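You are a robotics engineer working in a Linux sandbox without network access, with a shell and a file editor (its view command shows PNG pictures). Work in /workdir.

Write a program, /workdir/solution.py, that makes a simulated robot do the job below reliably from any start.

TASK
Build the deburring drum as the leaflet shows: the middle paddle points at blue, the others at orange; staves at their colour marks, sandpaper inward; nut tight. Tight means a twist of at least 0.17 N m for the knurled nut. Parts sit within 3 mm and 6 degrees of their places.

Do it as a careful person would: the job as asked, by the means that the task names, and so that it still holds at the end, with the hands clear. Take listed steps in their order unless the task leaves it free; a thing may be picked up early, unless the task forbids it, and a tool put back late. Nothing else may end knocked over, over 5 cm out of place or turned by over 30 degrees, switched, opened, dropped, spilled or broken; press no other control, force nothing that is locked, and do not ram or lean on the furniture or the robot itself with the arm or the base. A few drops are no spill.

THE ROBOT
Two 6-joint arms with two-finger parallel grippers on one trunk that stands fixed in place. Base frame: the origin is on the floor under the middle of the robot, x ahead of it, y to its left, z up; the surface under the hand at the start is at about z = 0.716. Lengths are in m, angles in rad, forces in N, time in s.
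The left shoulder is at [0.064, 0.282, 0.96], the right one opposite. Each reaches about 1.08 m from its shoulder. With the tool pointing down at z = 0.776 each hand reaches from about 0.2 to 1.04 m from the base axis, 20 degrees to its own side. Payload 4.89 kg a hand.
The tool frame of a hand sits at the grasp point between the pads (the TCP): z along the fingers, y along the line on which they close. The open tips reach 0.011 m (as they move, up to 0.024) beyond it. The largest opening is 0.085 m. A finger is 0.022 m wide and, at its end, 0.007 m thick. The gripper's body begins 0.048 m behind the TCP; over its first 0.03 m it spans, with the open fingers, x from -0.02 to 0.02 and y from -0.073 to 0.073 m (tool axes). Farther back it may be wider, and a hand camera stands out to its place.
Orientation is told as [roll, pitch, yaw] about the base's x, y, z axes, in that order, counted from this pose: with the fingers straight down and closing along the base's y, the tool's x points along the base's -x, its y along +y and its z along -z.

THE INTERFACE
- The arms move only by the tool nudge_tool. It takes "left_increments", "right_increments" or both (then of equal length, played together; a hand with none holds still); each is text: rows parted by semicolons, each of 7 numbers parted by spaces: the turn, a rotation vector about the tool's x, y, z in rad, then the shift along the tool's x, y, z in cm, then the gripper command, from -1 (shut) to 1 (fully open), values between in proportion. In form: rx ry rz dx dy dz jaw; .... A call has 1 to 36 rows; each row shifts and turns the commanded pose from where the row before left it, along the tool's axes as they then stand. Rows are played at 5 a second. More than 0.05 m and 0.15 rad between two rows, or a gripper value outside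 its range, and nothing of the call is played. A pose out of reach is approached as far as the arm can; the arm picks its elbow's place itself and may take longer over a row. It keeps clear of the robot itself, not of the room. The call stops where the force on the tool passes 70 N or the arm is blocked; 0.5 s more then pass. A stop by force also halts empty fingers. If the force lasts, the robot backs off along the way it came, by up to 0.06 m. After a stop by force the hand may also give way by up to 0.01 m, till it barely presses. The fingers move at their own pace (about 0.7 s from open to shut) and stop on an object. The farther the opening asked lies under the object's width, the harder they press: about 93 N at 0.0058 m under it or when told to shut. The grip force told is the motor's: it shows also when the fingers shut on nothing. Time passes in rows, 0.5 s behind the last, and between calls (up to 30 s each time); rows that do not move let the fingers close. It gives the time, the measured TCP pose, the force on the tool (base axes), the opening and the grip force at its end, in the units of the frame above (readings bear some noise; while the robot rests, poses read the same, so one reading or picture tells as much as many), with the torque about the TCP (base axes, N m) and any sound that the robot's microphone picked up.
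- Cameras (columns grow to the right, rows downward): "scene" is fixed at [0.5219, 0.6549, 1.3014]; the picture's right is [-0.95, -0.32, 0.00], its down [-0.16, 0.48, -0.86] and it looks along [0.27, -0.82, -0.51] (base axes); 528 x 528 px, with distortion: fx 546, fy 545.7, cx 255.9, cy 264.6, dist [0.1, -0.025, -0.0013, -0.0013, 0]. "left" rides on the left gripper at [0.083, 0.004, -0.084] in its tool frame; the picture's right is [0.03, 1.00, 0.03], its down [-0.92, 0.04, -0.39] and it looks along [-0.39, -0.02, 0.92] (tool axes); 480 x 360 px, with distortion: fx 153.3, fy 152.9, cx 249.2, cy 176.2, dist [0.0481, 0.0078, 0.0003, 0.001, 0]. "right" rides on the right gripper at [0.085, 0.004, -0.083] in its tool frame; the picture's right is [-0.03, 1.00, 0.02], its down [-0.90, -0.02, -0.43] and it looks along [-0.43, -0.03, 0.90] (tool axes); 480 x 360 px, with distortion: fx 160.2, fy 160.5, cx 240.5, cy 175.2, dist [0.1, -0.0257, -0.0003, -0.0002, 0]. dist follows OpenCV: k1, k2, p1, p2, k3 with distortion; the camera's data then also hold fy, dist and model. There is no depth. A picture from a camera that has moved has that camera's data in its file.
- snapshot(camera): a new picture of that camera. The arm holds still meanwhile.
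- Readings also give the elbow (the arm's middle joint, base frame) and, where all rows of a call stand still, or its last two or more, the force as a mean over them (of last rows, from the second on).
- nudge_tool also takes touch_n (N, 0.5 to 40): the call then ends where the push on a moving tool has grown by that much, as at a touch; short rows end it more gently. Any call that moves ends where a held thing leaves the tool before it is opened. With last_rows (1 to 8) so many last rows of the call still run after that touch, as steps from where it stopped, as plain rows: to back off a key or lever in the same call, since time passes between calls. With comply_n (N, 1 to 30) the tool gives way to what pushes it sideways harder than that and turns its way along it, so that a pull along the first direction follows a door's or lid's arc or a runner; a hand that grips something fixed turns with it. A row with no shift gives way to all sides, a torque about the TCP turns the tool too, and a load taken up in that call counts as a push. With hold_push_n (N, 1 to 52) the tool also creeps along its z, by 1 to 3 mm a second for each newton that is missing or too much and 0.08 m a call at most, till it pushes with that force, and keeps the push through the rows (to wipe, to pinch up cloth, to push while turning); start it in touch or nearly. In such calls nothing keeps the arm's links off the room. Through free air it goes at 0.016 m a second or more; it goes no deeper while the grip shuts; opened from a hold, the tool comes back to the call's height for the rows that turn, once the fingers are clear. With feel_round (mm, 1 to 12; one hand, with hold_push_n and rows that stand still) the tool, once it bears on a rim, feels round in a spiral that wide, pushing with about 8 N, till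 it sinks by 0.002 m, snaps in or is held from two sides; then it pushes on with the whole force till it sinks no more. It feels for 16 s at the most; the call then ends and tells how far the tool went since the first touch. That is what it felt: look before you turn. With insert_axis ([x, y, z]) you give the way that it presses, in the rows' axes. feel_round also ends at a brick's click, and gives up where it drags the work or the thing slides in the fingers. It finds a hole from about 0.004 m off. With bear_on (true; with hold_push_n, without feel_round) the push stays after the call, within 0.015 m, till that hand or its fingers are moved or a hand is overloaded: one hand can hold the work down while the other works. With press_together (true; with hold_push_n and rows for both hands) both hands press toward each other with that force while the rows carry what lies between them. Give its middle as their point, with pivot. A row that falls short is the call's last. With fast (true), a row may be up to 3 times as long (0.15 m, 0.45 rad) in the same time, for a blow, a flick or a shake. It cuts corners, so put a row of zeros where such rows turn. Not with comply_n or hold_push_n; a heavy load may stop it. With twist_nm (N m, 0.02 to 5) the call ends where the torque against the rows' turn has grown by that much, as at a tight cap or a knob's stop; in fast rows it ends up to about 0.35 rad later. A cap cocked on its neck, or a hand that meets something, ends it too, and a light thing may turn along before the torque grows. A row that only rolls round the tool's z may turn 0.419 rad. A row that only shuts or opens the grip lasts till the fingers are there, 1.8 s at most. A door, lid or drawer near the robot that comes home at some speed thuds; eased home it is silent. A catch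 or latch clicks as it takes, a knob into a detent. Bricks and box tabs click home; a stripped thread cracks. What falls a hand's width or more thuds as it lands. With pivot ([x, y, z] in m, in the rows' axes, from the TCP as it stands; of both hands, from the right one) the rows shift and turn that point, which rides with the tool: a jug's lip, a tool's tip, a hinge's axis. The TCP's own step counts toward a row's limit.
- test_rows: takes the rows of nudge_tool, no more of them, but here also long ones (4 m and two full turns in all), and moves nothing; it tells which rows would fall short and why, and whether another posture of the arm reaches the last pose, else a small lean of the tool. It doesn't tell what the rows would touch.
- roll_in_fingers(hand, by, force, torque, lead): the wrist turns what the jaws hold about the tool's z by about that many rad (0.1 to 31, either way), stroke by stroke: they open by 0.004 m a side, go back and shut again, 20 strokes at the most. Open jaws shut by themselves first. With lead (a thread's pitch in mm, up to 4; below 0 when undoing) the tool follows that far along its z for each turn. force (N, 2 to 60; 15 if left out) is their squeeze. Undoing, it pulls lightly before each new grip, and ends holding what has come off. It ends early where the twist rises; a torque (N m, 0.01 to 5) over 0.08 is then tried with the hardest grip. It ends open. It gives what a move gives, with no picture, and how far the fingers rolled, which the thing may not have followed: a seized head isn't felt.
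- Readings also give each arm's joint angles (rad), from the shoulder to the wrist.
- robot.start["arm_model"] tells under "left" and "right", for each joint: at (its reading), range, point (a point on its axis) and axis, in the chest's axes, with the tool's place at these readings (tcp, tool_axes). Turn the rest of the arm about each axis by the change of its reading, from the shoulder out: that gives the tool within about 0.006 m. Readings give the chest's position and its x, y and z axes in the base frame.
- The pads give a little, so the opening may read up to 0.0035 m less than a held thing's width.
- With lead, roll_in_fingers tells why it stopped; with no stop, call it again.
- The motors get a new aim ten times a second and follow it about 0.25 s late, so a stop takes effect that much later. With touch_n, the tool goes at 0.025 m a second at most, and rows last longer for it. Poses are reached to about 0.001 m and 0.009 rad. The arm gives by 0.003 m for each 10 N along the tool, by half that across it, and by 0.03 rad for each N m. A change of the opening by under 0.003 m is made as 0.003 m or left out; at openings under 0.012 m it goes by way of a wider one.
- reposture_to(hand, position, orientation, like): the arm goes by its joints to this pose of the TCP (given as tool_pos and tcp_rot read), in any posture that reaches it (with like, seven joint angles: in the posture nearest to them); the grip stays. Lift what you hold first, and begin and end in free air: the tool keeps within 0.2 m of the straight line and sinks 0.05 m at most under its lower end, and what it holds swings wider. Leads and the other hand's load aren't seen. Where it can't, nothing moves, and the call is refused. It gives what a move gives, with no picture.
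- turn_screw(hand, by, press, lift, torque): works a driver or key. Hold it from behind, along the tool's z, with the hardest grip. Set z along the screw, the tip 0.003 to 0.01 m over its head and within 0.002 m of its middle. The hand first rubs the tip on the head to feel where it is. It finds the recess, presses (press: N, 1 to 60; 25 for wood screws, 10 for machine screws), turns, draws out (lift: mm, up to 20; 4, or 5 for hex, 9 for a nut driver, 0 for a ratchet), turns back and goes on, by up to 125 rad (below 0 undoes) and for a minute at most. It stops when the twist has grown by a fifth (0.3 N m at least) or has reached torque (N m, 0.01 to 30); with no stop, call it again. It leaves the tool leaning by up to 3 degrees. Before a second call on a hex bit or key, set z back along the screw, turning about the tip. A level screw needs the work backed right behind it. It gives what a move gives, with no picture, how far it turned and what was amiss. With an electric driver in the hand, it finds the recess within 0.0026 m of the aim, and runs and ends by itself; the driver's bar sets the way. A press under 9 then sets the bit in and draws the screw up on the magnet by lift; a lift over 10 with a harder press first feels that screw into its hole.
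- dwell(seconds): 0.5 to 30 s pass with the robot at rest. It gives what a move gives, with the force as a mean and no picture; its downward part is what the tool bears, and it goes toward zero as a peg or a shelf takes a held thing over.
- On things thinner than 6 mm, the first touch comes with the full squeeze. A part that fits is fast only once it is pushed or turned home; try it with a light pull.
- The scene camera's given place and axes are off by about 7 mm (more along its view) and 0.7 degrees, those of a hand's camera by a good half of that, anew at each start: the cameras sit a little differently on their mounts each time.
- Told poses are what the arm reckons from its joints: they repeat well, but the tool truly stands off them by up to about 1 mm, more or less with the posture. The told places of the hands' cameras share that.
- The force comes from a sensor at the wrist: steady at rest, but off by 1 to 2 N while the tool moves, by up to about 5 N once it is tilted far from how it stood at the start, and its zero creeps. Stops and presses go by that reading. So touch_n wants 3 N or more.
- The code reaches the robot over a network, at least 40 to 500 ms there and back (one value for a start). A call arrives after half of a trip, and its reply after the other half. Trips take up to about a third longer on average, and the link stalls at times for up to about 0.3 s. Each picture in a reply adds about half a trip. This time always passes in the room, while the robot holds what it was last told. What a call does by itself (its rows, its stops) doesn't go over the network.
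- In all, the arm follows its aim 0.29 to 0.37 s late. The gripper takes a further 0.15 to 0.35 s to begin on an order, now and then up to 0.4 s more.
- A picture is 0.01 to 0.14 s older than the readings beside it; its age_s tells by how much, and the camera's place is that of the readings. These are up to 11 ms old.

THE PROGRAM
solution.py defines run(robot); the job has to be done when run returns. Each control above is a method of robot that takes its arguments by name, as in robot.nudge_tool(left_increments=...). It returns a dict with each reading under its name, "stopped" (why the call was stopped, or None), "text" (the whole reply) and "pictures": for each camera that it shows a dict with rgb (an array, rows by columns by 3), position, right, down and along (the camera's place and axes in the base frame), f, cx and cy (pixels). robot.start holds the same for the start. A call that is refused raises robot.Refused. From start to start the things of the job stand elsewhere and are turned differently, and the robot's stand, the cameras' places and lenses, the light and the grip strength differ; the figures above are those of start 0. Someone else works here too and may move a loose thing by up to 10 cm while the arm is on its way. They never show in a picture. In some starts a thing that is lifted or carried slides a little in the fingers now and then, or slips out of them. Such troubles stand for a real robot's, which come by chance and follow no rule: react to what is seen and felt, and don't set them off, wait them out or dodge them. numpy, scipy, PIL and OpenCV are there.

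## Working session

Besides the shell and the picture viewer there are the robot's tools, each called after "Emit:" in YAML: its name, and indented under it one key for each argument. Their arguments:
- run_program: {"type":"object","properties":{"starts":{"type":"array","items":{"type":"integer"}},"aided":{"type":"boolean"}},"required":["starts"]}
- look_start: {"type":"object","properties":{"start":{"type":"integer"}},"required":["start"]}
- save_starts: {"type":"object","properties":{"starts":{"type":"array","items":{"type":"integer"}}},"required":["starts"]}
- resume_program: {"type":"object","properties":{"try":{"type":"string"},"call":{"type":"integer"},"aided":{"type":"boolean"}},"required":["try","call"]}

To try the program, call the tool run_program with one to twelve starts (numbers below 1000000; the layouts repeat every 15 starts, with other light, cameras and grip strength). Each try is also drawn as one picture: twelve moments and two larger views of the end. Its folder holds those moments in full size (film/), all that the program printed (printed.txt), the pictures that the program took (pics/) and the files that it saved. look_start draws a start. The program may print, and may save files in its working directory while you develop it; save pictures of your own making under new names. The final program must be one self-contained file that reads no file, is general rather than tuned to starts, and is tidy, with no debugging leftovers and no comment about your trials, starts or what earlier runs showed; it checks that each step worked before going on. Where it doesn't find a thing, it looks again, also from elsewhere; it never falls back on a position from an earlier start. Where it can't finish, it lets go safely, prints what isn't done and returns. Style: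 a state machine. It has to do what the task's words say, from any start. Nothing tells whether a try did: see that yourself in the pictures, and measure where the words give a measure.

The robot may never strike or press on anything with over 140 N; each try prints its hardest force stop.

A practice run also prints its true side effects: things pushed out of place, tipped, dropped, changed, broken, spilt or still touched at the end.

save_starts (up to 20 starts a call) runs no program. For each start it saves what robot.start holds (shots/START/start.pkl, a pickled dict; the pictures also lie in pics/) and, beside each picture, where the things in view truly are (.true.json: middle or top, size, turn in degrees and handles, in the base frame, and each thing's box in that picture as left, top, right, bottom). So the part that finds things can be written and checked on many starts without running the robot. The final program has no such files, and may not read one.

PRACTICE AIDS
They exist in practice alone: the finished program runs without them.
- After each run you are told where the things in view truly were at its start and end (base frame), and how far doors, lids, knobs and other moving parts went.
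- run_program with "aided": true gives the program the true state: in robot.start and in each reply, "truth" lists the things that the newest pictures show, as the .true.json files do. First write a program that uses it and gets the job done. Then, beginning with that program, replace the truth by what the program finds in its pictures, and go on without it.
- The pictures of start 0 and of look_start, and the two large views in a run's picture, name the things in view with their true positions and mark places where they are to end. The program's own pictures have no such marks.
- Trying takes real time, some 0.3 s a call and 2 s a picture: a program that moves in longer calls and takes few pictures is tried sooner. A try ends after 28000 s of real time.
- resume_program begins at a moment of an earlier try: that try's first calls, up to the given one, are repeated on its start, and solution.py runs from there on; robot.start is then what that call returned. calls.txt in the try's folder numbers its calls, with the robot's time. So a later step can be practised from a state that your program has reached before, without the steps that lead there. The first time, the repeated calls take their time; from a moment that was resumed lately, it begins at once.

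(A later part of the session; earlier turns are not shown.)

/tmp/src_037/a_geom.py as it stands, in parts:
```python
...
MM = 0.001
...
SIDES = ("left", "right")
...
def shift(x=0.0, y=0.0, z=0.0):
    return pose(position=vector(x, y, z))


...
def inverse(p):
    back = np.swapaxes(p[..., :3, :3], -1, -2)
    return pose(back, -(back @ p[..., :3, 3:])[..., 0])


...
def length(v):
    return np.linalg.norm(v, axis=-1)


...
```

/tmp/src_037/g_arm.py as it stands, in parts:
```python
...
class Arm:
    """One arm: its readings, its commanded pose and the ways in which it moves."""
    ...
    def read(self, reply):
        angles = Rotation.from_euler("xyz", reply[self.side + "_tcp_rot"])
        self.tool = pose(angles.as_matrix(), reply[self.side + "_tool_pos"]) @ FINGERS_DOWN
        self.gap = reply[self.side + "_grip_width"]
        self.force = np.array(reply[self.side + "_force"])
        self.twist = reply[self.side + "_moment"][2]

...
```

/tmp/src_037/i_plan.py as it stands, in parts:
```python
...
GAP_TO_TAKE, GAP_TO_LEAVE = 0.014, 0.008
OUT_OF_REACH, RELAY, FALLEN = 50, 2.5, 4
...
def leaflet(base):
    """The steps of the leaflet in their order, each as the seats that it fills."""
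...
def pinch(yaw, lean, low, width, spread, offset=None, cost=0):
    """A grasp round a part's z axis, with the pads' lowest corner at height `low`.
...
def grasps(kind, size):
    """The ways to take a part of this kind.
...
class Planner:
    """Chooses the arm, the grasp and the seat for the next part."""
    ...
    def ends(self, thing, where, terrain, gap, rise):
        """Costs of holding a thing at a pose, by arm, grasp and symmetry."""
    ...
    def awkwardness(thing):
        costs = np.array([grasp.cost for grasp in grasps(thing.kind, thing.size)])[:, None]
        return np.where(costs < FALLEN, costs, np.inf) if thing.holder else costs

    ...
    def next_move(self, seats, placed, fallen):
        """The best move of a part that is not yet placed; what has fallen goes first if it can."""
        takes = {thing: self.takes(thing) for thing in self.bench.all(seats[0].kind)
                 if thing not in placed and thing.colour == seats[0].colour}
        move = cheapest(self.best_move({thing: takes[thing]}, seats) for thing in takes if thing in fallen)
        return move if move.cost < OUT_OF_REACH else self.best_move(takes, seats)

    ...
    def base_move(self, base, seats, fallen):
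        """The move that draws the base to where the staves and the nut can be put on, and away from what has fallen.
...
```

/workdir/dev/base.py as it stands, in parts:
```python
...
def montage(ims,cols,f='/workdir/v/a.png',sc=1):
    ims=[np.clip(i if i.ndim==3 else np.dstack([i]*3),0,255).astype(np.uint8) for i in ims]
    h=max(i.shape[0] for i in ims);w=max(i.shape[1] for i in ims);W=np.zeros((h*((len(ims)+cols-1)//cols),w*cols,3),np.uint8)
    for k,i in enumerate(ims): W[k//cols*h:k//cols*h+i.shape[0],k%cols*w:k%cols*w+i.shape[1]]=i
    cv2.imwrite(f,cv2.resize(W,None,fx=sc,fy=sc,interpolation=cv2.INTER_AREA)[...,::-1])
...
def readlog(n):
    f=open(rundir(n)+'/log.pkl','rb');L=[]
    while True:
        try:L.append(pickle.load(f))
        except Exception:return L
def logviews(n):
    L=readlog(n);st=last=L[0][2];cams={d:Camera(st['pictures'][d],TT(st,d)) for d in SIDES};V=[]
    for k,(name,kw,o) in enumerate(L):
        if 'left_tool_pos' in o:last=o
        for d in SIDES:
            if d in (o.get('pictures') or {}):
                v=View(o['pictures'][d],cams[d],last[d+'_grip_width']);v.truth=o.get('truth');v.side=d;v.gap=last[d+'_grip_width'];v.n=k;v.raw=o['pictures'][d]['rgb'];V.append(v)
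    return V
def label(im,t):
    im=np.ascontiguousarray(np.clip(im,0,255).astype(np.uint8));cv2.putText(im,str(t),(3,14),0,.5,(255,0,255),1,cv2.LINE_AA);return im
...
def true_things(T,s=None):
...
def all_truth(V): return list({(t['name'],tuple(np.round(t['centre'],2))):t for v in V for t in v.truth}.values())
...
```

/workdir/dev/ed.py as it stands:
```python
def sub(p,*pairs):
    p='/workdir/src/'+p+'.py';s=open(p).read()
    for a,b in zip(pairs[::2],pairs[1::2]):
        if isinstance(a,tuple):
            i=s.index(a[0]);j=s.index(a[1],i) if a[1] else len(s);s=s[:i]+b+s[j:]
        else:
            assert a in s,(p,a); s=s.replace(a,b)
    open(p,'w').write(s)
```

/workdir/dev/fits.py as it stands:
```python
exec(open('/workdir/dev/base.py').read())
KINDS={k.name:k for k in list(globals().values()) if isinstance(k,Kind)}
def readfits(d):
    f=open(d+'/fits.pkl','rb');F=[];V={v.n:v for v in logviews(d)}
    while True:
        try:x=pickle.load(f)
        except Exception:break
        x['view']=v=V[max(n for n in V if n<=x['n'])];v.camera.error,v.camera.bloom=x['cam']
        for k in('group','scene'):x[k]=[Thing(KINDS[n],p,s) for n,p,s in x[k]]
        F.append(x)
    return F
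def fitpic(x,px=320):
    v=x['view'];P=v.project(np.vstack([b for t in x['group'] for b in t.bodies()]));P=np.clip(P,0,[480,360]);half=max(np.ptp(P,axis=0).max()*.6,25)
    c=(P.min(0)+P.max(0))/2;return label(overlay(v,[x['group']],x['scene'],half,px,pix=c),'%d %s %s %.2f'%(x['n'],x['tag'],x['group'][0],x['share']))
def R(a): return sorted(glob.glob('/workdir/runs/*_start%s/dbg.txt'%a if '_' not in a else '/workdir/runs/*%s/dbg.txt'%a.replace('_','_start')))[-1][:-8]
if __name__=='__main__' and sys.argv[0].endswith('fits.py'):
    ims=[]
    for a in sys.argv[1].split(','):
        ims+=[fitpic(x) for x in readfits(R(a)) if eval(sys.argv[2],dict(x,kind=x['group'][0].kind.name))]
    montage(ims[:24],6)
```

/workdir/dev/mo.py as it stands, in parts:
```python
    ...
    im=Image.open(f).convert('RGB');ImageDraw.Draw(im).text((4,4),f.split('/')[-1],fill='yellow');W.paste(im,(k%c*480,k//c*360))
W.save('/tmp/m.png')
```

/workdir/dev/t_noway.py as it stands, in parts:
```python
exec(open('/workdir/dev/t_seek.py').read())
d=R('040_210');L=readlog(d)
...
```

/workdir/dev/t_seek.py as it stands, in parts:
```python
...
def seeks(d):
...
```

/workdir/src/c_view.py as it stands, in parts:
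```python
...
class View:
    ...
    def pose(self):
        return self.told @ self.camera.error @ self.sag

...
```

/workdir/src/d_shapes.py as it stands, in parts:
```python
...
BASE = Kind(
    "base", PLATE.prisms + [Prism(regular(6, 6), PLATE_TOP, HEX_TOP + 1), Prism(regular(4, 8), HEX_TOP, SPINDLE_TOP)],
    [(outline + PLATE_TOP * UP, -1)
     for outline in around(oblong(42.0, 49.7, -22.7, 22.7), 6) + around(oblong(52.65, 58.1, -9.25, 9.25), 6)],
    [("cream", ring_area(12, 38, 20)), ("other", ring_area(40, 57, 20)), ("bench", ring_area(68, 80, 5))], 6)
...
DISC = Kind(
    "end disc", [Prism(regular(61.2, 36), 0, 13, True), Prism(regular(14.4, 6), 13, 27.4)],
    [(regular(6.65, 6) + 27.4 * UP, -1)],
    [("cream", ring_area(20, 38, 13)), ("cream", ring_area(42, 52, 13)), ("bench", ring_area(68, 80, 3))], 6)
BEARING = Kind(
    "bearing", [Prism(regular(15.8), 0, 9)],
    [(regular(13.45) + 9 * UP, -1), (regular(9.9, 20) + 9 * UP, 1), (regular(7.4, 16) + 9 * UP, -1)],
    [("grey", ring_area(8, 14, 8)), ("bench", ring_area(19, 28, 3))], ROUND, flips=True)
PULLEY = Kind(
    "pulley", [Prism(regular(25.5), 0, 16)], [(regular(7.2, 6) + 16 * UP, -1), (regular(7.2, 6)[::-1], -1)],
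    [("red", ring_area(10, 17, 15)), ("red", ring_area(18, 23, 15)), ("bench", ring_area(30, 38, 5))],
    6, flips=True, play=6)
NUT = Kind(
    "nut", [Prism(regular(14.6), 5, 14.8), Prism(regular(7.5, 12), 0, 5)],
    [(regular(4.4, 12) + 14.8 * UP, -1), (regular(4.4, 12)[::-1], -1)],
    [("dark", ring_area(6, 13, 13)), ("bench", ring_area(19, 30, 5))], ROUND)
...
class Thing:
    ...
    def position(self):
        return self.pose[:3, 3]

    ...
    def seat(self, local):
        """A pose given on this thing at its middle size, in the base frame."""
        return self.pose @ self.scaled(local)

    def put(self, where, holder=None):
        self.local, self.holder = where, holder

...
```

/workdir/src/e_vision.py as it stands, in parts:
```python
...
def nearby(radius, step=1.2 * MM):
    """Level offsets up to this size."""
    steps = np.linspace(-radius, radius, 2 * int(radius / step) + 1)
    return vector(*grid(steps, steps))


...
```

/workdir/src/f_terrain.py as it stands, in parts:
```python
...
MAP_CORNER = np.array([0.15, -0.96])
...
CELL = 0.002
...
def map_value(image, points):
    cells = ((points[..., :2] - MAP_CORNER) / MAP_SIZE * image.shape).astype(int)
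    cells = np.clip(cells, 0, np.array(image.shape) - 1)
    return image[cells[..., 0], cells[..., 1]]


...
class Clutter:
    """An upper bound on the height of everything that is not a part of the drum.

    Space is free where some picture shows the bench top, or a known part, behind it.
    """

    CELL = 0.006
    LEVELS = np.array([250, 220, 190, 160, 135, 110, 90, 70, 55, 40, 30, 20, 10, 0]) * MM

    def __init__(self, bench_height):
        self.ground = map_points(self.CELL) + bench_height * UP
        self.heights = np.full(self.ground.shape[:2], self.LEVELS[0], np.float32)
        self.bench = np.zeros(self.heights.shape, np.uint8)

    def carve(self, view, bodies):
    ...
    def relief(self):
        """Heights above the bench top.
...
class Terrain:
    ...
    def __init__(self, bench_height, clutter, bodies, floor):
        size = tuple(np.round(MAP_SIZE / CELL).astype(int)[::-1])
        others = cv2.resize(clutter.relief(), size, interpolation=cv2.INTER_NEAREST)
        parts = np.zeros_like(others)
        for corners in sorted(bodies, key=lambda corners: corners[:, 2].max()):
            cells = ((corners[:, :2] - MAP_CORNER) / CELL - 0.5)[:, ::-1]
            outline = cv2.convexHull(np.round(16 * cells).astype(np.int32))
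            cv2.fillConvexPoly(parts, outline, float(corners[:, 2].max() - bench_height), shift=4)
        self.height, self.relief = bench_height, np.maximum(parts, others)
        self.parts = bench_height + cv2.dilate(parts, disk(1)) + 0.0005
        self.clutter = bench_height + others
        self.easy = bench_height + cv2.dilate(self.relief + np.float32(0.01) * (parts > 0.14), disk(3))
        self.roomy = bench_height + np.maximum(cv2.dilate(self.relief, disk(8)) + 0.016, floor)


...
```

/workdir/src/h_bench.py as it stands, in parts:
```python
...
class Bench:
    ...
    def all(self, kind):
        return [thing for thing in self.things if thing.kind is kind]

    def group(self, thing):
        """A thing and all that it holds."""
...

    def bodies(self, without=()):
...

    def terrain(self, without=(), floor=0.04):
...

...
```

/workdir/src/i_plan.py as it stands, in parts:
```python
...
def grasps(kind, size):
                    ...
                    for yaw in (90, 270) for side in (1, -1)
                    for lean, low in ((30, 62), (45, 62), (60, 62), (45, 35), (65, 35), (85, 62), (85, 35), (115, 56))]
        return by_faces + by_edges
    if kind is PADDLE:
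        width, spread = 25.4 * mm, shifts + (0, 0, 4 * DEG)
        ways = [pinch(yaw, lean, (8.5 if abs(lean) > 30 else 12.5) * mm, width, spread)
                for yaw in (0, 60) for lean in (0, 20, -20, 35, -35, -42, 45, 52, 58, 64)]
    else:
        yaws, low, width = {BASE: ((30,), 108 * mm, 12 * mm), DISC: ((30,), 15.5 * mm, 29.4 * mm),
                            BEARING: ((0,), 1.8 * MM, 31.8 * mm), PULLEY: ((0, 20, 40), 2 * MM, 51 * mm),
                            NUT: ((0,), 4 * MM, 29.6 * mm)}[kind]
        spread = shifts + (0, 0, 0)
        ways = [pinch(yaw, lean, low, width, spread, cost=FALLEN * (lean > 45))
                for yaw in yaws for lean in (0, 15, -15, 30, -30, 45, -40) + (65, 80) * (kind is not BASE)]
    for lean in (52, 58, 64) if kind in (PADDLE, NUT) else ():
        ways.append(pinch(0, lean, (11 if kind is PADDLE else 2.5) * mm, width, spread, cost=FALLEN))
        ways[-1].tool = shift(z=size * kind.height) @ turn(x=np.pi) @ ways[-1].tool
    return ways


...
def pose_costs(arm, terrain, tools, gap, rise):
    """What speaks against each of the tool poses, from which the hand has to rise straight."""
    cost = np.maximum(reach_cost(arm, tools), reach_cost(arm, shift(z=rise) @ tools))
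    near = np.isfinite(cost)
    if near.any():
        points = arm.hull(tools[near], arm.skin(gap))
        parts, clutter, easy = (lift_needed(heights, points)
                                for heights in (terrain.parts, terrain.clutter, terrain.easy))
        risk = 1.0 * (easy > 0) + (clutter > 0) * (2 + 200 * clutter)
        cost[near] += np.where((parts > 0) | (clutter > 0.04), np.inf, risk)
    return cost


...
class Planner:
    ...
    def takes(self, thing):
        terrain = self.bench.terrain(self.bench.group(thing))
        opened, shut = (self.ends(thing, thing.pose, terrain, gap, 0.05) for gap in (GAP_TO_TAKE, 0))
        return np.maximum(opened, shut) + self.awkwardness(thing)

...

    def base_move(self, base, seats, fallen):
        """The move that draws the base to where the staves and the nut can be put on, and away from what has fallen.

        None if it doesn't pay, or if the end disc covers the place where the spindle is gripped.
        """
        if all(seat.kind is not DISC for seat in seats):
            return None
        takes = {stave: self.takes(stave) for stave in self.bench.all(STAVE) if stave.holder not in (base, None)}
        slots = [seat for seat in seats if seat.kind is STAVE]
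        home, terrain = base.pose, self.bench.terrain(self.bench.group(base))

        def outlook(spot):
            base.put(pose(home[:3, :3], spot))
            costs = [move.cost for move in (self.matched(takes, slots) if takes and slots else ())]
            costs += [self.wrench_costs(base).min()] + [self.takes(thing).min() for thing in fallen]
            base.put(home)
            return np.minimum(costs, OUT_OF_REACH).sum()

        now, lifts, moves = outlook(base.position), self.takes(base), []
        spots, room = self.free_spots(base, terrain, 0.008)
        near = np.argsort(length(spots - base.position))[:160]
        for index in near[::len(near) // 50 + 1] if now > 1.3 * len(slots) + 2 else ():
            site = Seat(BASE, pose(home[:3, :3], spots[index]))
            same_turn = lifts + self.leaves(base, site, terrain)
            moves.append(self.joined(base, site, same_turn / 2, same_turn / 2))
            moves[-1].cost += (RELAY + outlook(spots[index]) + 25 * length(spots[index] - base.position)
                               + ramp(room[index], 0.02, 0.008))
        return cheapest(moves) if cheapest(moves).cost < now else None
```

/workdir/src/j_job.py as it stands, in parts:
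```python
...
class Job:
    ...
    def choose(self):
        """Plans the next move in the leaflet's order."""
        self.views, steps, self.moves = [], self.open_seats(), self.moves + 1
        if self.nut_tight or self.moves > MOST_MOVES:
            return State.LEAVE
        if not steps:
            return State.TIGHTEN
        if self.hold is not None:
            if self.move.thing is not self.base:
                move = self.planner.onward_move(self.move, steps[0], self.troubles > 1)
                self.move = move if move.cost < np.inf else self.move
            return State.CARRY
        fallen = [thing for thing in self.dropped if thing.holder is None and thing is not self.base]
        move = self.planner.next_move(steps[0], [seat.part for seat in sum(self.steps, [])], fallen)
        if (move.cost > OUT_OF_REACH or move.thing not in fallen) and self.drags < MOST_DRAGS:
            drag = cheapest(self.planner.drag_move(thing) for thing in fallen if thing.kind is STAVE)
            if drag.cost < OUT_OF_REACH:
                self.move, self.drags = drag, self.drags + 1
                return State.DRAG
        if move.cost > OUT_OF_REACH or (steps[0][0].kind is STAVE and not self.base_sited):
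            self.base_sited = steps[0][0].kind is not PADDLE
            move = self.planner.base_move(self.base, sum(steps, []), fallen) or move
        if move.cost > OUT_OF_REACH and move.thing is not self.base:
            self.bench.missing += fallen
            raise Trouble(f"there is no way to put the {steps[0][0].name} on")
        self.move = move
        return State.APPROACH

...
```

```bash
cd /workdir && export OMP_NUM_THREADS=1 OPENBLAS_NUM_THREADS=1; python - <<'E'
exec(open('dev/ed.py').read())
sub('f_terrain','''    Space is free where some picture shows the bench top, or a known part, behind it.
''','''    Space is free where some picture shows the bench top, or a known part, behind it.
    `leeway` is how far below the bound a hand may feel its way.
''','''        self.bench = np.zeros(self.heights.shape, np.uint8)
''','''        self.bench, self.leeway = np.zeros(self.heights.shape, np.uint8), 0.04
''','''        self.clutter = bench_height + others
''','''        self.clutter, self.leeway = bench_height + others, clutter.leeway
''')
sub('i_plan','(clutter > 0.04)','(clutter > terrain.leeway)')
sub('j_job','''            self.bench.missing += fallen
''','''            self.bench.missing += fallen
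            self.bench.clutter.leeway = 0.08
''')
E
cat > dev/t_access.py <<'E'
exec(open('/workdir/dev/t_seek.py').read())
ims=[]
for a in sys.argv[1].split(','):
    d=R(a);L=readlog(d)
    class Rb: start=L[0][2]
    arms=[Arm(Rb,s) for s in SIDES];del L
    n,B,t,W,u=next(s for s in seeks(d) if s[2].kind is BEARING);P=Planner(B,arms);base=B.all(BASE)[0];W=None
    for kind in (PULLEY,NUT):
        p=B.all(kind)[0];home=p.pose;T=B.terrain([p]);aw=P.awkwardness(p)
        free=(T.relief==0)&(cv2.resize(B.clutter.bench,T.relief.shape[::-1])>0)
        room=CELL*cv2.distanceTransform(np.uint8(free),cv2.DIST_L2,5)-p.size*kind.radius
        im=np.ascontiguousarray(cv2.applyColorMap(np.uint8(np.sqrt(np.clip(B.terrain().relief/.25,0,1))*255),cv2.COLORMAP_BONE))
        for s in base.position+nearby(.16,.02):
            if map_value(room,s)<.004 or length(s-base.position)>.165: continue
            p.put(pose(home[:3,:3],s));col=(255,0,0)
            for T.leeway,c in ((.04,(0,255,0)),(.08,(255,255,0))):
                if np.isfinite(P.ends(p,p.pose,T,GAP_TO_TAKE,.05).min()): col=c;break
            cv2.circle(im,tuple(((s[:2]-MAP_CORNER)/CELL).astype(int)[::-1].tolist()),3,col,-1)
        p.put(home);c=((base.position[:2]-MAP_CORNER)/CELL).astype(int)
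        ims.append(label(im[c[0]-110:c[0]+110,c[1]-110:c[1]+110][::-1,::-1],a+kind.name))
montage(ims,6,'/tmp/m.png')
E
time python dev/t_access.py 040_210,040_200,040_203,040_204,040_94,040_202
```

```text
Traceback (most recent call last):
  File "/workdir/dev/t_access.py", line 9, in <module>
    p=B.all(kind)[0];home=p.pose;T=B.terrain([p]);aw=P.awkwardness(p)
      ~~~~~~~~~~~^^^
IndexError: list index out of range

real	1m42.766s
user	1m37.715s
sys	0m1.438s
```

View /tmp/m.png

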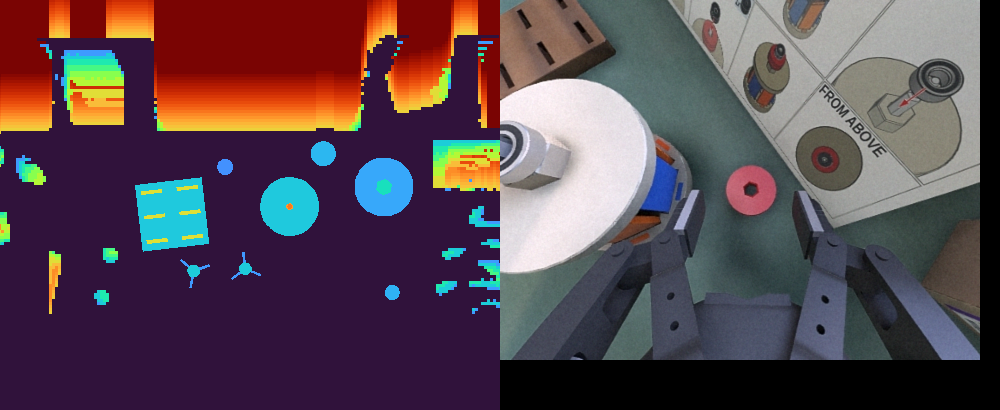

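```bash
cd /workdir && export OMP_NUM_THREADS=1 OPENBLAS_NUM_THREADS=1; sed -i 's/p=B.all(kind)\[0\];home/p=(B.all(kind) or [Thing(kind,shift(z=B.height),B.size)])[0];home/' dev/t_access.py; time python dev/t_access.py 040_210,040_200,040_203,040_204,040_94,040_202
```

```text
real	1m50.262s
user	1m44.818s
sys	0m0.955s
```

View /tmp/m.png

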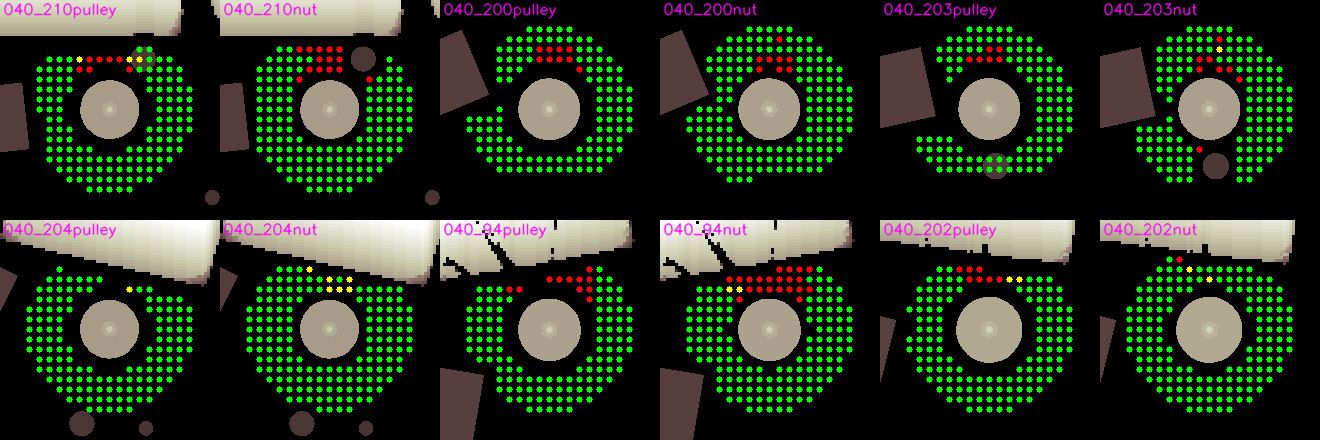

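```bash
cd /workdir && export OMP_NUM_THREADS=1 OPENBLAS_NUM_THREADS=1; python - <<'E'
exec(open('dev/ed.py').read())
sub('i_plan',('''    else:
        yaws, low, width = {BASE''','''    for lean in (52, 58, 64) if'''),'''    elif kind is BASE:
        ways = [pinch(30, lean, low * mm, width * mm, shifts + (0, 0, 0), cost=cost)
                for low, width, cost in ((108, 12, 0), (124, 12, 1.5), (140, 8, 2.5))
                for lean in (0, 15, -15, 30, -30, 45, -40)]
    else:
        yaws, low, width = {DISC: ((30,), 15.5 * mm, 29.4 * mm), BEARING: ((0,), 1.8 * MM, 31.8 * mm),
                            PULLEY: ((0, 20, 40), 2 * MM, 51 * mm), NUT: ((0,), 4 * MM, 29.6 * mm)}[kind]
        spread = shifts + (0, 0, 0)
        ways = [pinch(yaw, lean, low, width, spread, cost=FALLEN * (lean > 45))
                for yaw in yaws for lean in (0, 15, -15, 30, -30, 45, -40, 65, 80)]
''','''        terrain = self.bench.terrain(self.bench.group(thing))
        opened''','''        terrain = self.bench.terrain([thing])
        opened''',
('    def base_move(','        takes = {stave:'),'''    def base_move(self, base, seats):
        """The move that draws the base to where the staves and the nut can be put on, and clear of the next part.

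        None if it doesn't pay.
        """
        loose = [thing for thing in self.bench.all(seats[0].kind) if thing.holder is None]
''','for thing in fallen]\n            base.put(home)','for thing in loose]\n            base.put(home)')
sub('j_job','sum(steps, []), fallen) or move','sum(steps, [])) or move')
E
cat > dev/t_access2.py <<'E'
exec(open('/workdir/dev/t_seek.py').read())
for a in sys.argv[1].split(','):
    d=R(a);L=readlog(d)
    class Rb: start=L[0][2]
    arms=[Arm(Rb,s) for s in SIDES]
    S=[s[:3] for s in seeks(d)];area=cv2.convexHull(np.float32(np.vstack([b for t in true_things(all_truth(logviews(d)[:14])) for b in t.bodies()])[:,:2]))
    for kind in (BEARING,PULLEY,NUT):
        n,B,p=next(s for s in S if s[2].kind is kind);B.missing=[];base=B.all(BASE)[0]
        for t in B.things:
            if t not in(base,p) and length((t.position-base.position)[:2])<.055:
                l=inverse(base.pose)@t.pose;l[:3,3]/=base.size;t.put(l,base)
        P=Planner(B,arms);P.area=area;steps=leaflet(base);steps=steps[[s[0].kind for s in steps].index(kind):]
        for dy in (0,.04):
            p.put(shift(*base.position+(.095,dy,0)));t0=time.time();m=P.next_move(steps[0],[],[]);c=m.cost
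            if c>OUT_OF_REACH:
                m=P.base_move(base,sum(steps,[]))
                if m: 
                    home=base.pose;base.put(m.seat.pose);c2=P.next_move(steps[0],[],[]).cost;base.put(home)
                print(a,kind.name,dy,m and ('%.1f'%m.cost,m.arm.side,((m.seat.pose[:2,3]-base.position[:2])/MM).round().tolist(),grasps(BASE,base.size).index(m.grasp),'%.1f'%c2),'%.0fs'%(time.time()-t0))
E
python dev/t_access2.py 040_210,040_200,040_94
```

```text
040_210 bearing 0 ('5.9', 'right', [-58.0, -18.0], 8, '0.3') 9s
040_210 bearing 0.04 ('5.8', 'right', [-28.0, -33.0], 8, '0.6') 8s
040_210 pulley 0 ('5.9', 'right', [-44.0, 27.0], 8, '0.5') 7s
040_210 pulley 0.04 ('5.7', 'right', [-29.0, -18.0], 8, '0.8') 7s
040_210 nut 0 ('6.5', 'right', [-29.0, 12.0], 15, '0.6') 8s
040_210 nut 0.04 ('6.7', 'right', [-14.0, -33.0], 15, '0.7') 8s
040_200 bearing 0 ('5.3', 'left', [-46.0, 2.0], 7, '0.1') 9s
040_200 pulley 0 ('5.3', 'left', [-46.0, 17.0], 7, '0.1') 7s
040_200 nut 0 ('6.4', 'left', [-48.0, -15.0], 14, '0.1') 8s
040_94 bearing 0 ('5.9', 'left', [-45.0, 26.0], 7, '0.6') 7s
040_94 bearing 0.04 ('5.7', 'left', [-15.0, -49.0], 7, '0.2') 7s
040_94 pulley 0 ('6.0', 'left', [-44.0, 40.0], 7, '0.4') 6s
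040_94 pulley 0.04 ('5.7', 'left', [-14.0, -50.0], 7, '0.2') 6s
040_94 nut 0 ('6.9', 'left', [-44.0, 26.0], 14, '0.6') 7s
040_94 nut 0.04 ('6.5', 'left', [-44.0, -19.0], 14, '0.2') 7s
```

```bash
cd /workdir && cat build.sh && wc -l src/* && ls dev && cat dev/inject_late.py
```

```text
#!/bin/bash
# ./build.sh dev -> with recorder; ./build.sh inject[_drop|_flip] -> stress test; ./build.sh -> final
cd /workdir
case "$1" in
 inject*) cat src/*.py dev/rec.py dev/$1.py > solution.py;;
 dev) cat src/*.py dev/rec.py > solution.py;;
 *) cat src/*.py | grep -v '#DBG' > solution.py;;
esac
python -m py_compile solution.py && rm -rf __pycache__ && wc -l solution.py
   161 src/a_geom.py
    47 src/b_hand.py
   112 src/c_view.py
   191 src/d_shapes.py
   234 src/e_vision.py
    89 src/f_terrain.py
   216 src/g_arm.py
   287 src/h_bench.py
   334 src/i_plan.py
   503 src/j_job.py
  2174 total
base.py
cal0.py
cal1.py
cal2.py
cal7.npy
cam.py
cmd.py
drags.py
e1.py
e2.py
e3.py
e4.py
e5.py
ed.py
fits.py
inject.py
inject_drop.py
inject_flip.py
inject_late.py
j.py
j2.py
lib0.py
lib1.py
lib2.py
m7.npy
mo.py
mont.py
mp.py
pics.py
r1.py
reach.py
rec.py
replay.py
shapes.py
stops.py
story.py
strokes.py
sumrun.py
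t.py
t_access.py
t_access2.py
t_cal.py
t_col.py
t_det.py
t_dim.py
t_drag.py
t_drag2.py
t_fallen.py
t_find.py
t_hand.py
t_held.py
t_kin.py
t_leaf.py
t_noway.py
t_plan.py
t_pul.py
t_read.py
t_read2.py
t_read3.py
t_read4.py
t_read5.py
t_read6.py
t_seek.py
t_spot.py
tries.py
x_feel.py
yaws.py

# ---- dev-only: lets parts fall on purpose to exercise the recovery
_follow, _rng, _done = Arm.follow, None, set()
MOST_TROUBLES = 4
_P = {PADDLE: .35, STAVE: 0, BASE: 0, DISC: 0, BEARING: 1, PULLEY: .9, NUT: 1}
def _inject(self, legs, **o):
    global _rng
    if _rng is None:
        _rng = np.random.default_rng(_zlib.crc32(REC.start['pictures']['left']['rgb'].tobytes())); _rng.random()
    t = JOB.move and JOB.move.thing
    if STATE is State.CARRY and t not in _done:
        _done.add(t)
        if _P[t.kind] and _rng.random() < _P[t.kind]:
            rows = np.concatenate(legs); n = len(rows); k = _rng.integers(max(n - 3, 5), n + 3); rows = rows[np.minimum(np.arange(k), n - 1)]
            while len(rows) > 36: self.play(rows[:30]); rows = rows[30:]
            self.jaws = np.r_[np.zeros(len(rows) - 4), np.full(4, max(self.gap + 0.006, 0.013))]; self.send(rows); self.jaws = 0; self.aim = self.tool
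            raise Trouble('injected %s %d/%d' % (t, k, n))
    return _follow(self, legs, **o)
Arm.follow = _inject
```

```bash
cd /workdir && cat src/i_plan.py
```

```text
# ---------------------------------------------------------------- planning

@dataclasses.dataclass(eq=False)
class Seat:
    """A place for a part: a pose on a holder at its middle size, or on the bench if there is no holder.

    `depth` is how far above the seat the part first meets what guides it in.
    """
    kind: Kind
    local: np.ndarray
    holder: Thing = None
    depth: float = 0.0
    colour: str = None
    name: str = ""
    part: Thing = None
    tries: int = 0
    askew: bool = False

    @property
    def pose(self):
        return self.local if self.holder is None else self.holder.seat(self.local)


GAP_TO_TAKE, GAP_TO_LEAVE = 0.014, 0.008
OUT_OF_REACH, RELAY, FALLEN = 50, 2.5, 4
SLOT_DEPTH = (PLATE_TOP - SLOT_FLOOR) * MM
NUT_TRAVEL = 7.5 * MM


def leaflet(base):
    """The steps of the leaflet in their order, each as the seats that it fills."""
    def on_spindle(kind, height, name, yaw=0):
        return [Seat(kind, shift(z=height * MM) @ turn(z=yaw * DEG), base, (SPINDLE_TOP - height) * MM, name=name)]

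    def in_slots(colour, first):
        slot = shift(SLOT_RADIUS * MM, 0, SLOT_FLOOR * MM) @ turn(z=90 * DEG)
        return [Seat(STAVE, turn(z=yaw * DEG) @ slot, base, SLOT_DEPTH, colour, colour + " stave")
                for yaw in range(first, 360, 120)]

    return [on_spindle(PADDLE, 20, "lower paddle"), on_spindle(PADDLE, 41, "middle paddle", yaw=60),
            on_spindle(PADDLE, 62, "upper paddle"), in_slots("orange", 0), in_slots("blue", 60),
            on_spindle(DISC, 85.5, "end disc"), on_spindle(BEARING, 113, "bearing"),
            on_spindle(PULLEY, 122, "pulley"), on_spindle(NUT, 146, "nut")]


def nut_grip(base):
    """Where the TCP is when the fingers turn the nut, clear of the pulley."""
    return base.position + (base.size * 0.144 + fingertip(0.03)) * UP


@dataclasses.dataclass(eq=False)
class Grasp:
    """The hand's pose in the frame of a part, the part's width there, and what speaks against it.

    `spread` is how far the part may sit off in the fingers, along and about its own axes.
    """
    tool: np.ndarray
    width: float
    cost: float
    spread: tuple


def pinch(yaw, lean, low, width, spread, offset=None, cost=0):
    """A grasp round a part's z axis, with the pads' lowest corner at height `low`.

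    That corner lies on the axis, unless `offset` tells where the middle of the fingertips does.
    """
    hand = leaning(0, lean * DEG)
    middle, corner = carry(hand, vector([0, -np.sign(lean) * HALF_PAD], 0, fingertip(width)))
    along = offset if offset is not None else (middle - corner)[0] * min(abs(lean) / 35, 1)
    tool = turn(z=yaw * DEG) @ shift(along - middle[0], 0, low - corner[2]) @ hand
    return Grasp(tool, width, cost + (lean / (60 if lean > 0 else 35)) ** 2, spread)


@functools.lru_cache(maxsize=None)
def grasps(kind, size):
    """The ways to take a part of this kind.

    Those that cost FALLEN are for a stave that lies flat, a part on its rim and an upturned paddle or nut.
    """
    mm, shifts = size * MM, (0.6 * MM, 0.6 * MM, 0.3 * MM)
    if kind is STAVE:
        by_faces = [pinch(yaw, side * lean, 70.5 * mm, 6 * mm, (0.5 * MM, 0, 0, 0, 0, 0), offset * MM)
                    for yaw in (0, 180) for side in (1, -1)
                    for lean, offset in ((20, 2), (25, 3), (30, 0), (38, -3), (46, -7))]
        by_edges = [pinch(yaw, side * lean, low * mm, 43 * mm, (0, 0.3 * MM, 0.5 * MM, 0.3 * DEG, 0, 0),
                          side * (HALF_PAD * abs(np.cos(lean * DEG)) - 2 * mm), FALLEN)
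                    for yaw in (90, 270) for side in (1, -1)
                    for lean, low in ((30, 62), (45, 62), (60, 62), (45, 35), (65, 35), (85, 62), (85, 35), (115, 56))]
        return by_faces + by_edges
    if kind is PADDLE:
        width, spread = 25.4 * mm, shifts + (0, 0, 4 * DEG)
        ways = [pinch(yaw, lean, (8.5 if abs(lean) > 30 else 12.5) * mm, width, spread)
                for yaw in (0, 60) for lean in (0, 20, -20, 35, -35, -42, 45, 52, 58, 64)]
    elif kind is BASE:
        ways = [pinch(30, lean, low * mm, width * mm, shifts + (0, 0, 0), cost=cost)
                for low, width, cost in ((108, 12, 0), (124, 12, 1.5), (140, 8, 2.5))
                for lean in (0, 15, -15, 30, -30, 45, -40)]
    else:
        yaws, low, width = {DISC: ((30,), 15.5 * mm, 29.4 * mm), BEARING: ((0,), 1.8 * MM, 31.8 * mm),
                            PULLEY: ((0, 20, 40), 2 * MM, 51 * mm), NUT: ((0,), 4 * MM, 29.6 * mm)}[kind]
        spread = shifts + (0, 0, 0)
        ways = [pinch(yaw, lean, low, width, spread, cost=FALLEN * (lean > 45))
                for yaw in yaws for lean in (0, 15, -15, 30, -30, 45, -40, 65, 80)]
    for lean in (52, 58, 64) if kind in (PADDLE, NUT) else ():
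        ways.append(pinch(0, lean, (11 if kind is PADDLE else 2.5) * mm, width, spread, cost=FALLEN))
        ways[-1].tool = shift(z=size * kind.height) @ turn(x=np.pi) @ ways[-1].tool
    return ways


def reach_cost(arm, tools):
    """What speaks against the arm's posture at each of the tool poses."""
    posture = arm.linkage.posture(tools)
    slack = arm.linkage.slack(posture)
    cost = (2 * np.exp(-abs(slack) / 0.012) + 0.2 * posture[..., 4] ** 2
            + ramp(abs(posture[..., 5]), arm.linkage.most_roll - 0.3, arm.linkage.most_roll))
    return np.where(slack > 0, cost, np.inf)


def pose_costs(arm, terrain, tools, gap, rise):
    """What speaks against each of the tool poses, from which the hand has to rise straight."""
    cost = np.maximum(reach_cost(arm, tools), reach_cost(arm, shift(z=rise) @ tools))
    near = np.isfinite(cost)
    if near.any():
        points = arm.hull(tools[near], arm.skin(gap))
        parts, clutter, easy = (lift_needed(heights, points)
                                for heights in (terrain.parts, terrain.clutter, terrain.easy))
        risk = 1.0 * (easy > 0) + (clutter > 0) * (2 + 200 * clutter)
        cost[near] += np.where((parts > 0) | (clutter > terrain.leeway), np.inf, risk)
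    return cost


@dataclasses.dataclass(eq=False)
class Move:
    """One part taken to one seat; `taken` and `left` are the part's symmetries at the two ends."""
    cost: float
    arm: Arm = None
    thing: Thing = None
    seat: Seat = None
    grasp: Grasp = None
    taken: np.ndarray = None
    left: np.ndarray = None

    @property
    def depth(self):
        return self.thing.size * self.seat.depth

    def pinched(self, where):
        """The point between the fingertips when the thing is at this pose."""
        return (where @ self.taken @ self.grasp.tool @ shift(z=fingertip(self.grasp.width) - 0.004))[:3, 3]


def cheapest(moves):
    return min(moves, key=lambda move: move.cost, default=Move(np.inf))


class Planner:
    """Chooses the arm, the grasp and the seat for the next part."""

    def __init__(self, bench, arms):
        self.bench, self.arms = bench, arms
        self.area = cv2.convexHull(np.float32(np.vstack(bench.bodies())[:, :2]))

    def ends(self, thing, where, terrain, gap, rise):
        """Costs of holding a thing at a pose, by arm, grasp and symmetry."""
        ways = grasps(thing.kind, thing.size)
        tools = where @ thing.symmetries @ np.array([grasp.tool for grasp in ways])[:, None]
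        widths, costs = np.array([grasp.width for grasp in ways]), np.zeros((len(self.arms),) + tools.shape[:2])
        for (index, arm), width in itertools.product(enumerate(self.arms), set(widths)):
            costs[index, widths == width] = pose_costs(arm, terrain, tools[widths == width], width + gap, rise)
        return costs

    @staticmethod
    def awkwardness(thing):
        costs = np.array([grasp.cost for grasp in grasps(thing.kind, thing.size)])[:, None]
        return np.where(costs < FALLEN, costs, np.inf) if thing.holder else costs

    def takes(self, thing):
        terrain = self.bench.terrain([thing])
        opened, shut = (self.ends(thing, thing.pose, terrain, gap, 0.05) for gap in (GAP_TO_TAKE, 0))
        return np.maximum(opened, shut) + self.awkwardness(thing)

    def leaves(self, thing, seat, terrain):
        rise = 0.1 if thing.kind is STAVE else seat.depth + 0.025
        return self.ends(thing, seat.pose, terrain, GAP_TO_LEAVE, rise)

    def wrench_costs(self, base):
        """What speaks against turning the nut, for each arm."""
        tools = shift(*nut_grip(base)) @ shift(z=[0, 0.03]) @ FINGERS_DOWN
        return np.array([reach_cost(arm, tools).max() for arm in self.arms])

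    def joined(self, thing, seat, takes, leaves):
        total = takes.min(2) + leaves.min(2)
        best = np.unravel_index(total.argmin(), total.shape)
        taken, left = thing.symmetries[[takes[best].argmin(), leaves[best].argmin()]]
        return Move(total[best], self.arms[best[0]], thing, seat, grasps(thing.kind, thing.size)[best[1]], taken, left)

    def matched(self, takes, seats):
        """The direct moves that together fill the seats best; `takes` holds the loose things' costs."""
        terrain, example = self.bench.terrain(takes if len(takes) == 1 else ()), next(iter(takes))
        leaves = [self.leaves(example, seat, terrain) for seat in seats]
        moves = [[self.joined(thing, seat, takes[thing], costs) if thing.colour == seat.colour else Move(np.inf)
                  for seat, costs in zip(seats, leaves)] for thing in takes]
        pairs = linear_sum_assignment([[min(move.cost, OUT_OF_REACH) for move in row] for row in moves])
        return [moves[row][column] for row, column in zip(*pairs)]

    def free_spots(self, thing, terrain, margin):
        """Places among the parts where the bench has room for a thing, and how much room is left."""
        free = (terrain.relief == 0) & (cv2.resize(self.bench.clutter.bench, terrain.relief.shape[::-1]) > 0)
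        room = CELL * cv2.distanceTransform(np.uint8(free), cv2.DIST_L2, 5) - thing.size * thing.kind.radius
        spots = map_points(0.015).reshape(-1, 3) + self.bench.height * UP
        spots = spots[map_value(room, spots) > margin]
        spots = spots[[cv2.pointPolygonTest(self.area, tuple(spot[:2]), True) > 0.015 for spot in spots]]
        return spots, map_value(room, spots)

    def bench_seats(self, thing, terrain, margin, ways):
        """Seats on free spots that both arms reach, for each of the ways in which the thing may lie."""
        spots, room = self.free_spots(thing, terrain, margin)
        far = np.max([length((spots - arm.linkage.root)[:, :2]) for arm in self.arms], 0)
        order = np.argsort(np.maximum(far, 0.84) - np.minimum(room - margin, 0.04)
                           + 0.05 * length(spots - thing.position))
        ways = ways @ shift(z=-thing.kind.height / 2)
        ways = thing.scaled(shift(z=-carry(ways, thing.kind.corners)[..., 2].min(1)) @ ways)
        return [Seat(thing.kind, shift(*spot) @ way) for spot in spots[order[:18:3]] for way in ways]

    def parking(self, thing, terrain):
        """Seats in which a thing can be put down for a while; an upturned one is stood on its side."""
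        if thing.upturned:
            return self.bench_seats(thing, terrain, 0.02, turn(z=np.arange(0, 360, 30) * DEG) @ turn(y=-np.pi / 2))
        if thing.kind is not STAVE:
            return self.bench_seats(thing, terrain, 0.01, turn(z=np.array([0, 90]) * DEG / thing.kind.folds))
        rack = self.bench.all(RACK)[0]
        others = [stave.position for stave in self.bench.all(STAVE) if stave is not thing]
        seats = [Seat(STAVE, slot @ turn(z=yaw), rack, SLOT_DEPTH) for slot in RACK_SLOTS for yaw in (0, np.pi)
                 if length(rack.seat(slot)[:3, 3] - others).min() > 0.01]
        yaw, roll = grid(np.arange(0, 180, 45) * DEG, [np.pi / 2, -np.pi / 2])
        return seats + ([] if thing.holder else self.bench_seats(thing, terrain, 0.04, turn(z=yaw) @ turn(x=roll)))

    def relay(self, thing, takes, seats):
        """The move to a parking place from which one or two new grasps get the thing to one of the seats."""
        terrain, awkwardness = self.bench.terrain([thing]), self.awkwardness(thing)
        stops = self.parking(thing, terrain)
        regrips = [self.ends(thing, stop.pose, terrain, GAP_TO_TAKE, 0.05) for stop in stops]
        arrivals = [np.maximum(costs, self.leaves(thing, stop, terrain)) for stop, costs in zip(stops, regrips)]
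        direct, via = [self.leaves(thing, seat, terrain) for seat in seats], []
        for _ in range(2):
            onward = np.min(direct + via, (0, 3))[..., None] + awkwardness
            via = [arrival + RELAY + min((regrip + onward).min(), OUT_OF_REACH)
                   for arrival, regrip in zip(arrivals, regrips)]
        return cheapest(self.joined(thing, stop, takes, costs) for stop, costs in zip(stops, via))

    def best_move(self, takes, seats):
        """The best move toward filling these seats, which belong to one step."""
        move = cheapest(self.matched(takes, seats))
        if move.cost > RELAY + 1.5:
            thing = min(takes, key=lambda thing: takes[thing].min())
            move = cheapest([move, self.relay(thing, takes[thing], seats)])
        return move

    def next_move(self, seats, placed, fallen):
        """The best move of a part that is not yet placed; what has fallen goes first if it can."""
        takes = {thing: self.takes(thing) for thing in self.bench.all(seats[0].kind)
                 if thing not in placed and thing.colour == seats[0].colour}
        move = cheapest(self.best_move({thing: takes[thing]}, seats) for thing in takes if thing in fallen)
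        return move if move.cost < OUT_OF_REACH else self.best_move(takes, seats)

    def onward_move(self, move, seats, must_regrip):
        """A new goal for the thing that is in the hand."""
        thing = move.thing
        takes = np.where([[[arm is move.arm and grasp is move.grasp and np.allclose(taken, move.taken)
                            for taken in thing.symmetries] for grasp in grasps(thing.kind, thing.size)]
                          for arm in self.arms], 0, np.inf)
        return self.relay(thing, takes, seats) if must_regrip else self.best_move({thing: takes}, seats)

    @staticmethod
    def open_ways(stave, terrain):
        """The level shifts by which a lying stave slides onto the bare bench without running into anything."""
        ways = np.vstack([regular(far, 16) for far in (0.025, 0.05, 0.08, 0.11, 0.15)])
        patch = stave.points(vector(*grid(MM * np.linspace(-17, 17, 6), 0, MM * np.linspace(4, 84, 11))))
        relief = map_value(terrain.relief, patch + np.linspace(0, ways[:, None], 16))
        caught = (terrain.height + relief > patch[:, 2] + 0.003).sum(-1)
        return ways[(caught.max(0) == caught[0]) & ~relief[-1].any(-1)]

    def drag_move(self, stave):
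        """The move that slides a lying stave, under the shut fingertips, to where it can be gripped."""
        terrain, face = self.bench.terrain([stave]), np.sign(stave.pose[2, 1]) * STAVE.corners[:, 1].max()
        normal, moves = unit(face * stave.pose[:3, 1]), []
        flat = (shift(*stave.middle) @ turn(*unit(np.cross(normal, UP)) * np.arccos(min(normal[2], 1)))
                @ shift(*-stave.middle) @ stave.pose)
        yaw, lean, along = grid(np.arange(0, 360, 30) * DEG, np.r_[0, 20, -20, 40] * DEG, np.r_[0, 24, -24] * MM)
        tools = (shift(*stave.points(vector(0, face, STAVE.height / 2 + along)).T) @ leaning(yaw, lean)
                 @ shift(np.sign(lean) * HALF_PAD, 0, -fingertip(0)))
        starts = [pose_costs(arm, terrain, tools, 0, 0.03) + lean ** 2 + 20 * abs(along) for arm in self.arms]
        ways = self.open_ways(stave, terrain) + (terrain.height + abs(face) - stave.middle[2]) * UP
        for way in ways if normal[2] > 0.7 else ():
            seat = Seat(STAVE, shift(*way) @ flat)
            regrip = (self.ends(stave, seat.pose, terrain, GAP_TO_TAKE + 0.008, 0.05) + self.awkwardness(stave)).min()
            for arm, start in zip(self.arms, starts):
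                best = np.argsort(start)[:24]
                costs = start[best] + np.max([pose_costs(arm, terrain, shift(*step) @ tools[best], 0, 0.03)
                                              for step in np.linspace(0, way, 5)[1:]], 0)
                touch = Grasp(inverse(stave.pose) @ tools[best[costs.argmin()]], 0, 0, ())
                moves.append(Move(costs.min() + regrip + 5 * length(way), arm, stave, seat, touch))
        return cheapest(moves)

    def base_move(self, base, seats):
        """The move that draws the base to where the staves and the nut can be put on, and clear of the next part.

        None if it doesn't pay.
        """
        loose = [thing for thing in self.bench.all(seats[0].kind) if thing.holder is None]
        takes = {stave: self.takes(stave) for stave in self.bench.all(STAVE) if stave.holder not in (base, None)}
        slots = [seat for seat in seats if seat.kind is STAVE]
        home, terrain = base.pose, self.bench.terrain(self.bench.group(base))

        def outlook(spot):
            base.put(pose(home[:3, :3], spot))
            costs = [move.cost for move in (self.matched(takes, slots) if takes and slots else ())]
            costs += [self.wrench_costs(base).min()] + [self.takes(thing).min() for thing in loose]
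            base.put(home)
            return np.minimum(costs, OUT_OF_REACH).sum()

        now, lifts, moves = outlook(base.position), self.takes(base), []
        spots, room = self.free_spots(base, terrain, 0.008)
        near = np.argsort(length(spots - base.position))[:160]
        for index in near[::len(near) // 50 + 1] if now > 1.3 * len(slots) + 2 else ():
            site = Seat(BASE, pose(home[:3, :3], spots[index]))
            same_turn = lifts + self.leaves(base, site, terrain)
            moves.append(self.joined(base, site, same_turn / 2, same_turn / 2))
            moves[-1].cost += (RELAY + outlook(spots[index]) + 25 * length(spots[index] - base.position)
                               + ramp(room[index], 0.02, 0.008))
        return cheapest(moves) if cheapest(moves).cost < now else None
```

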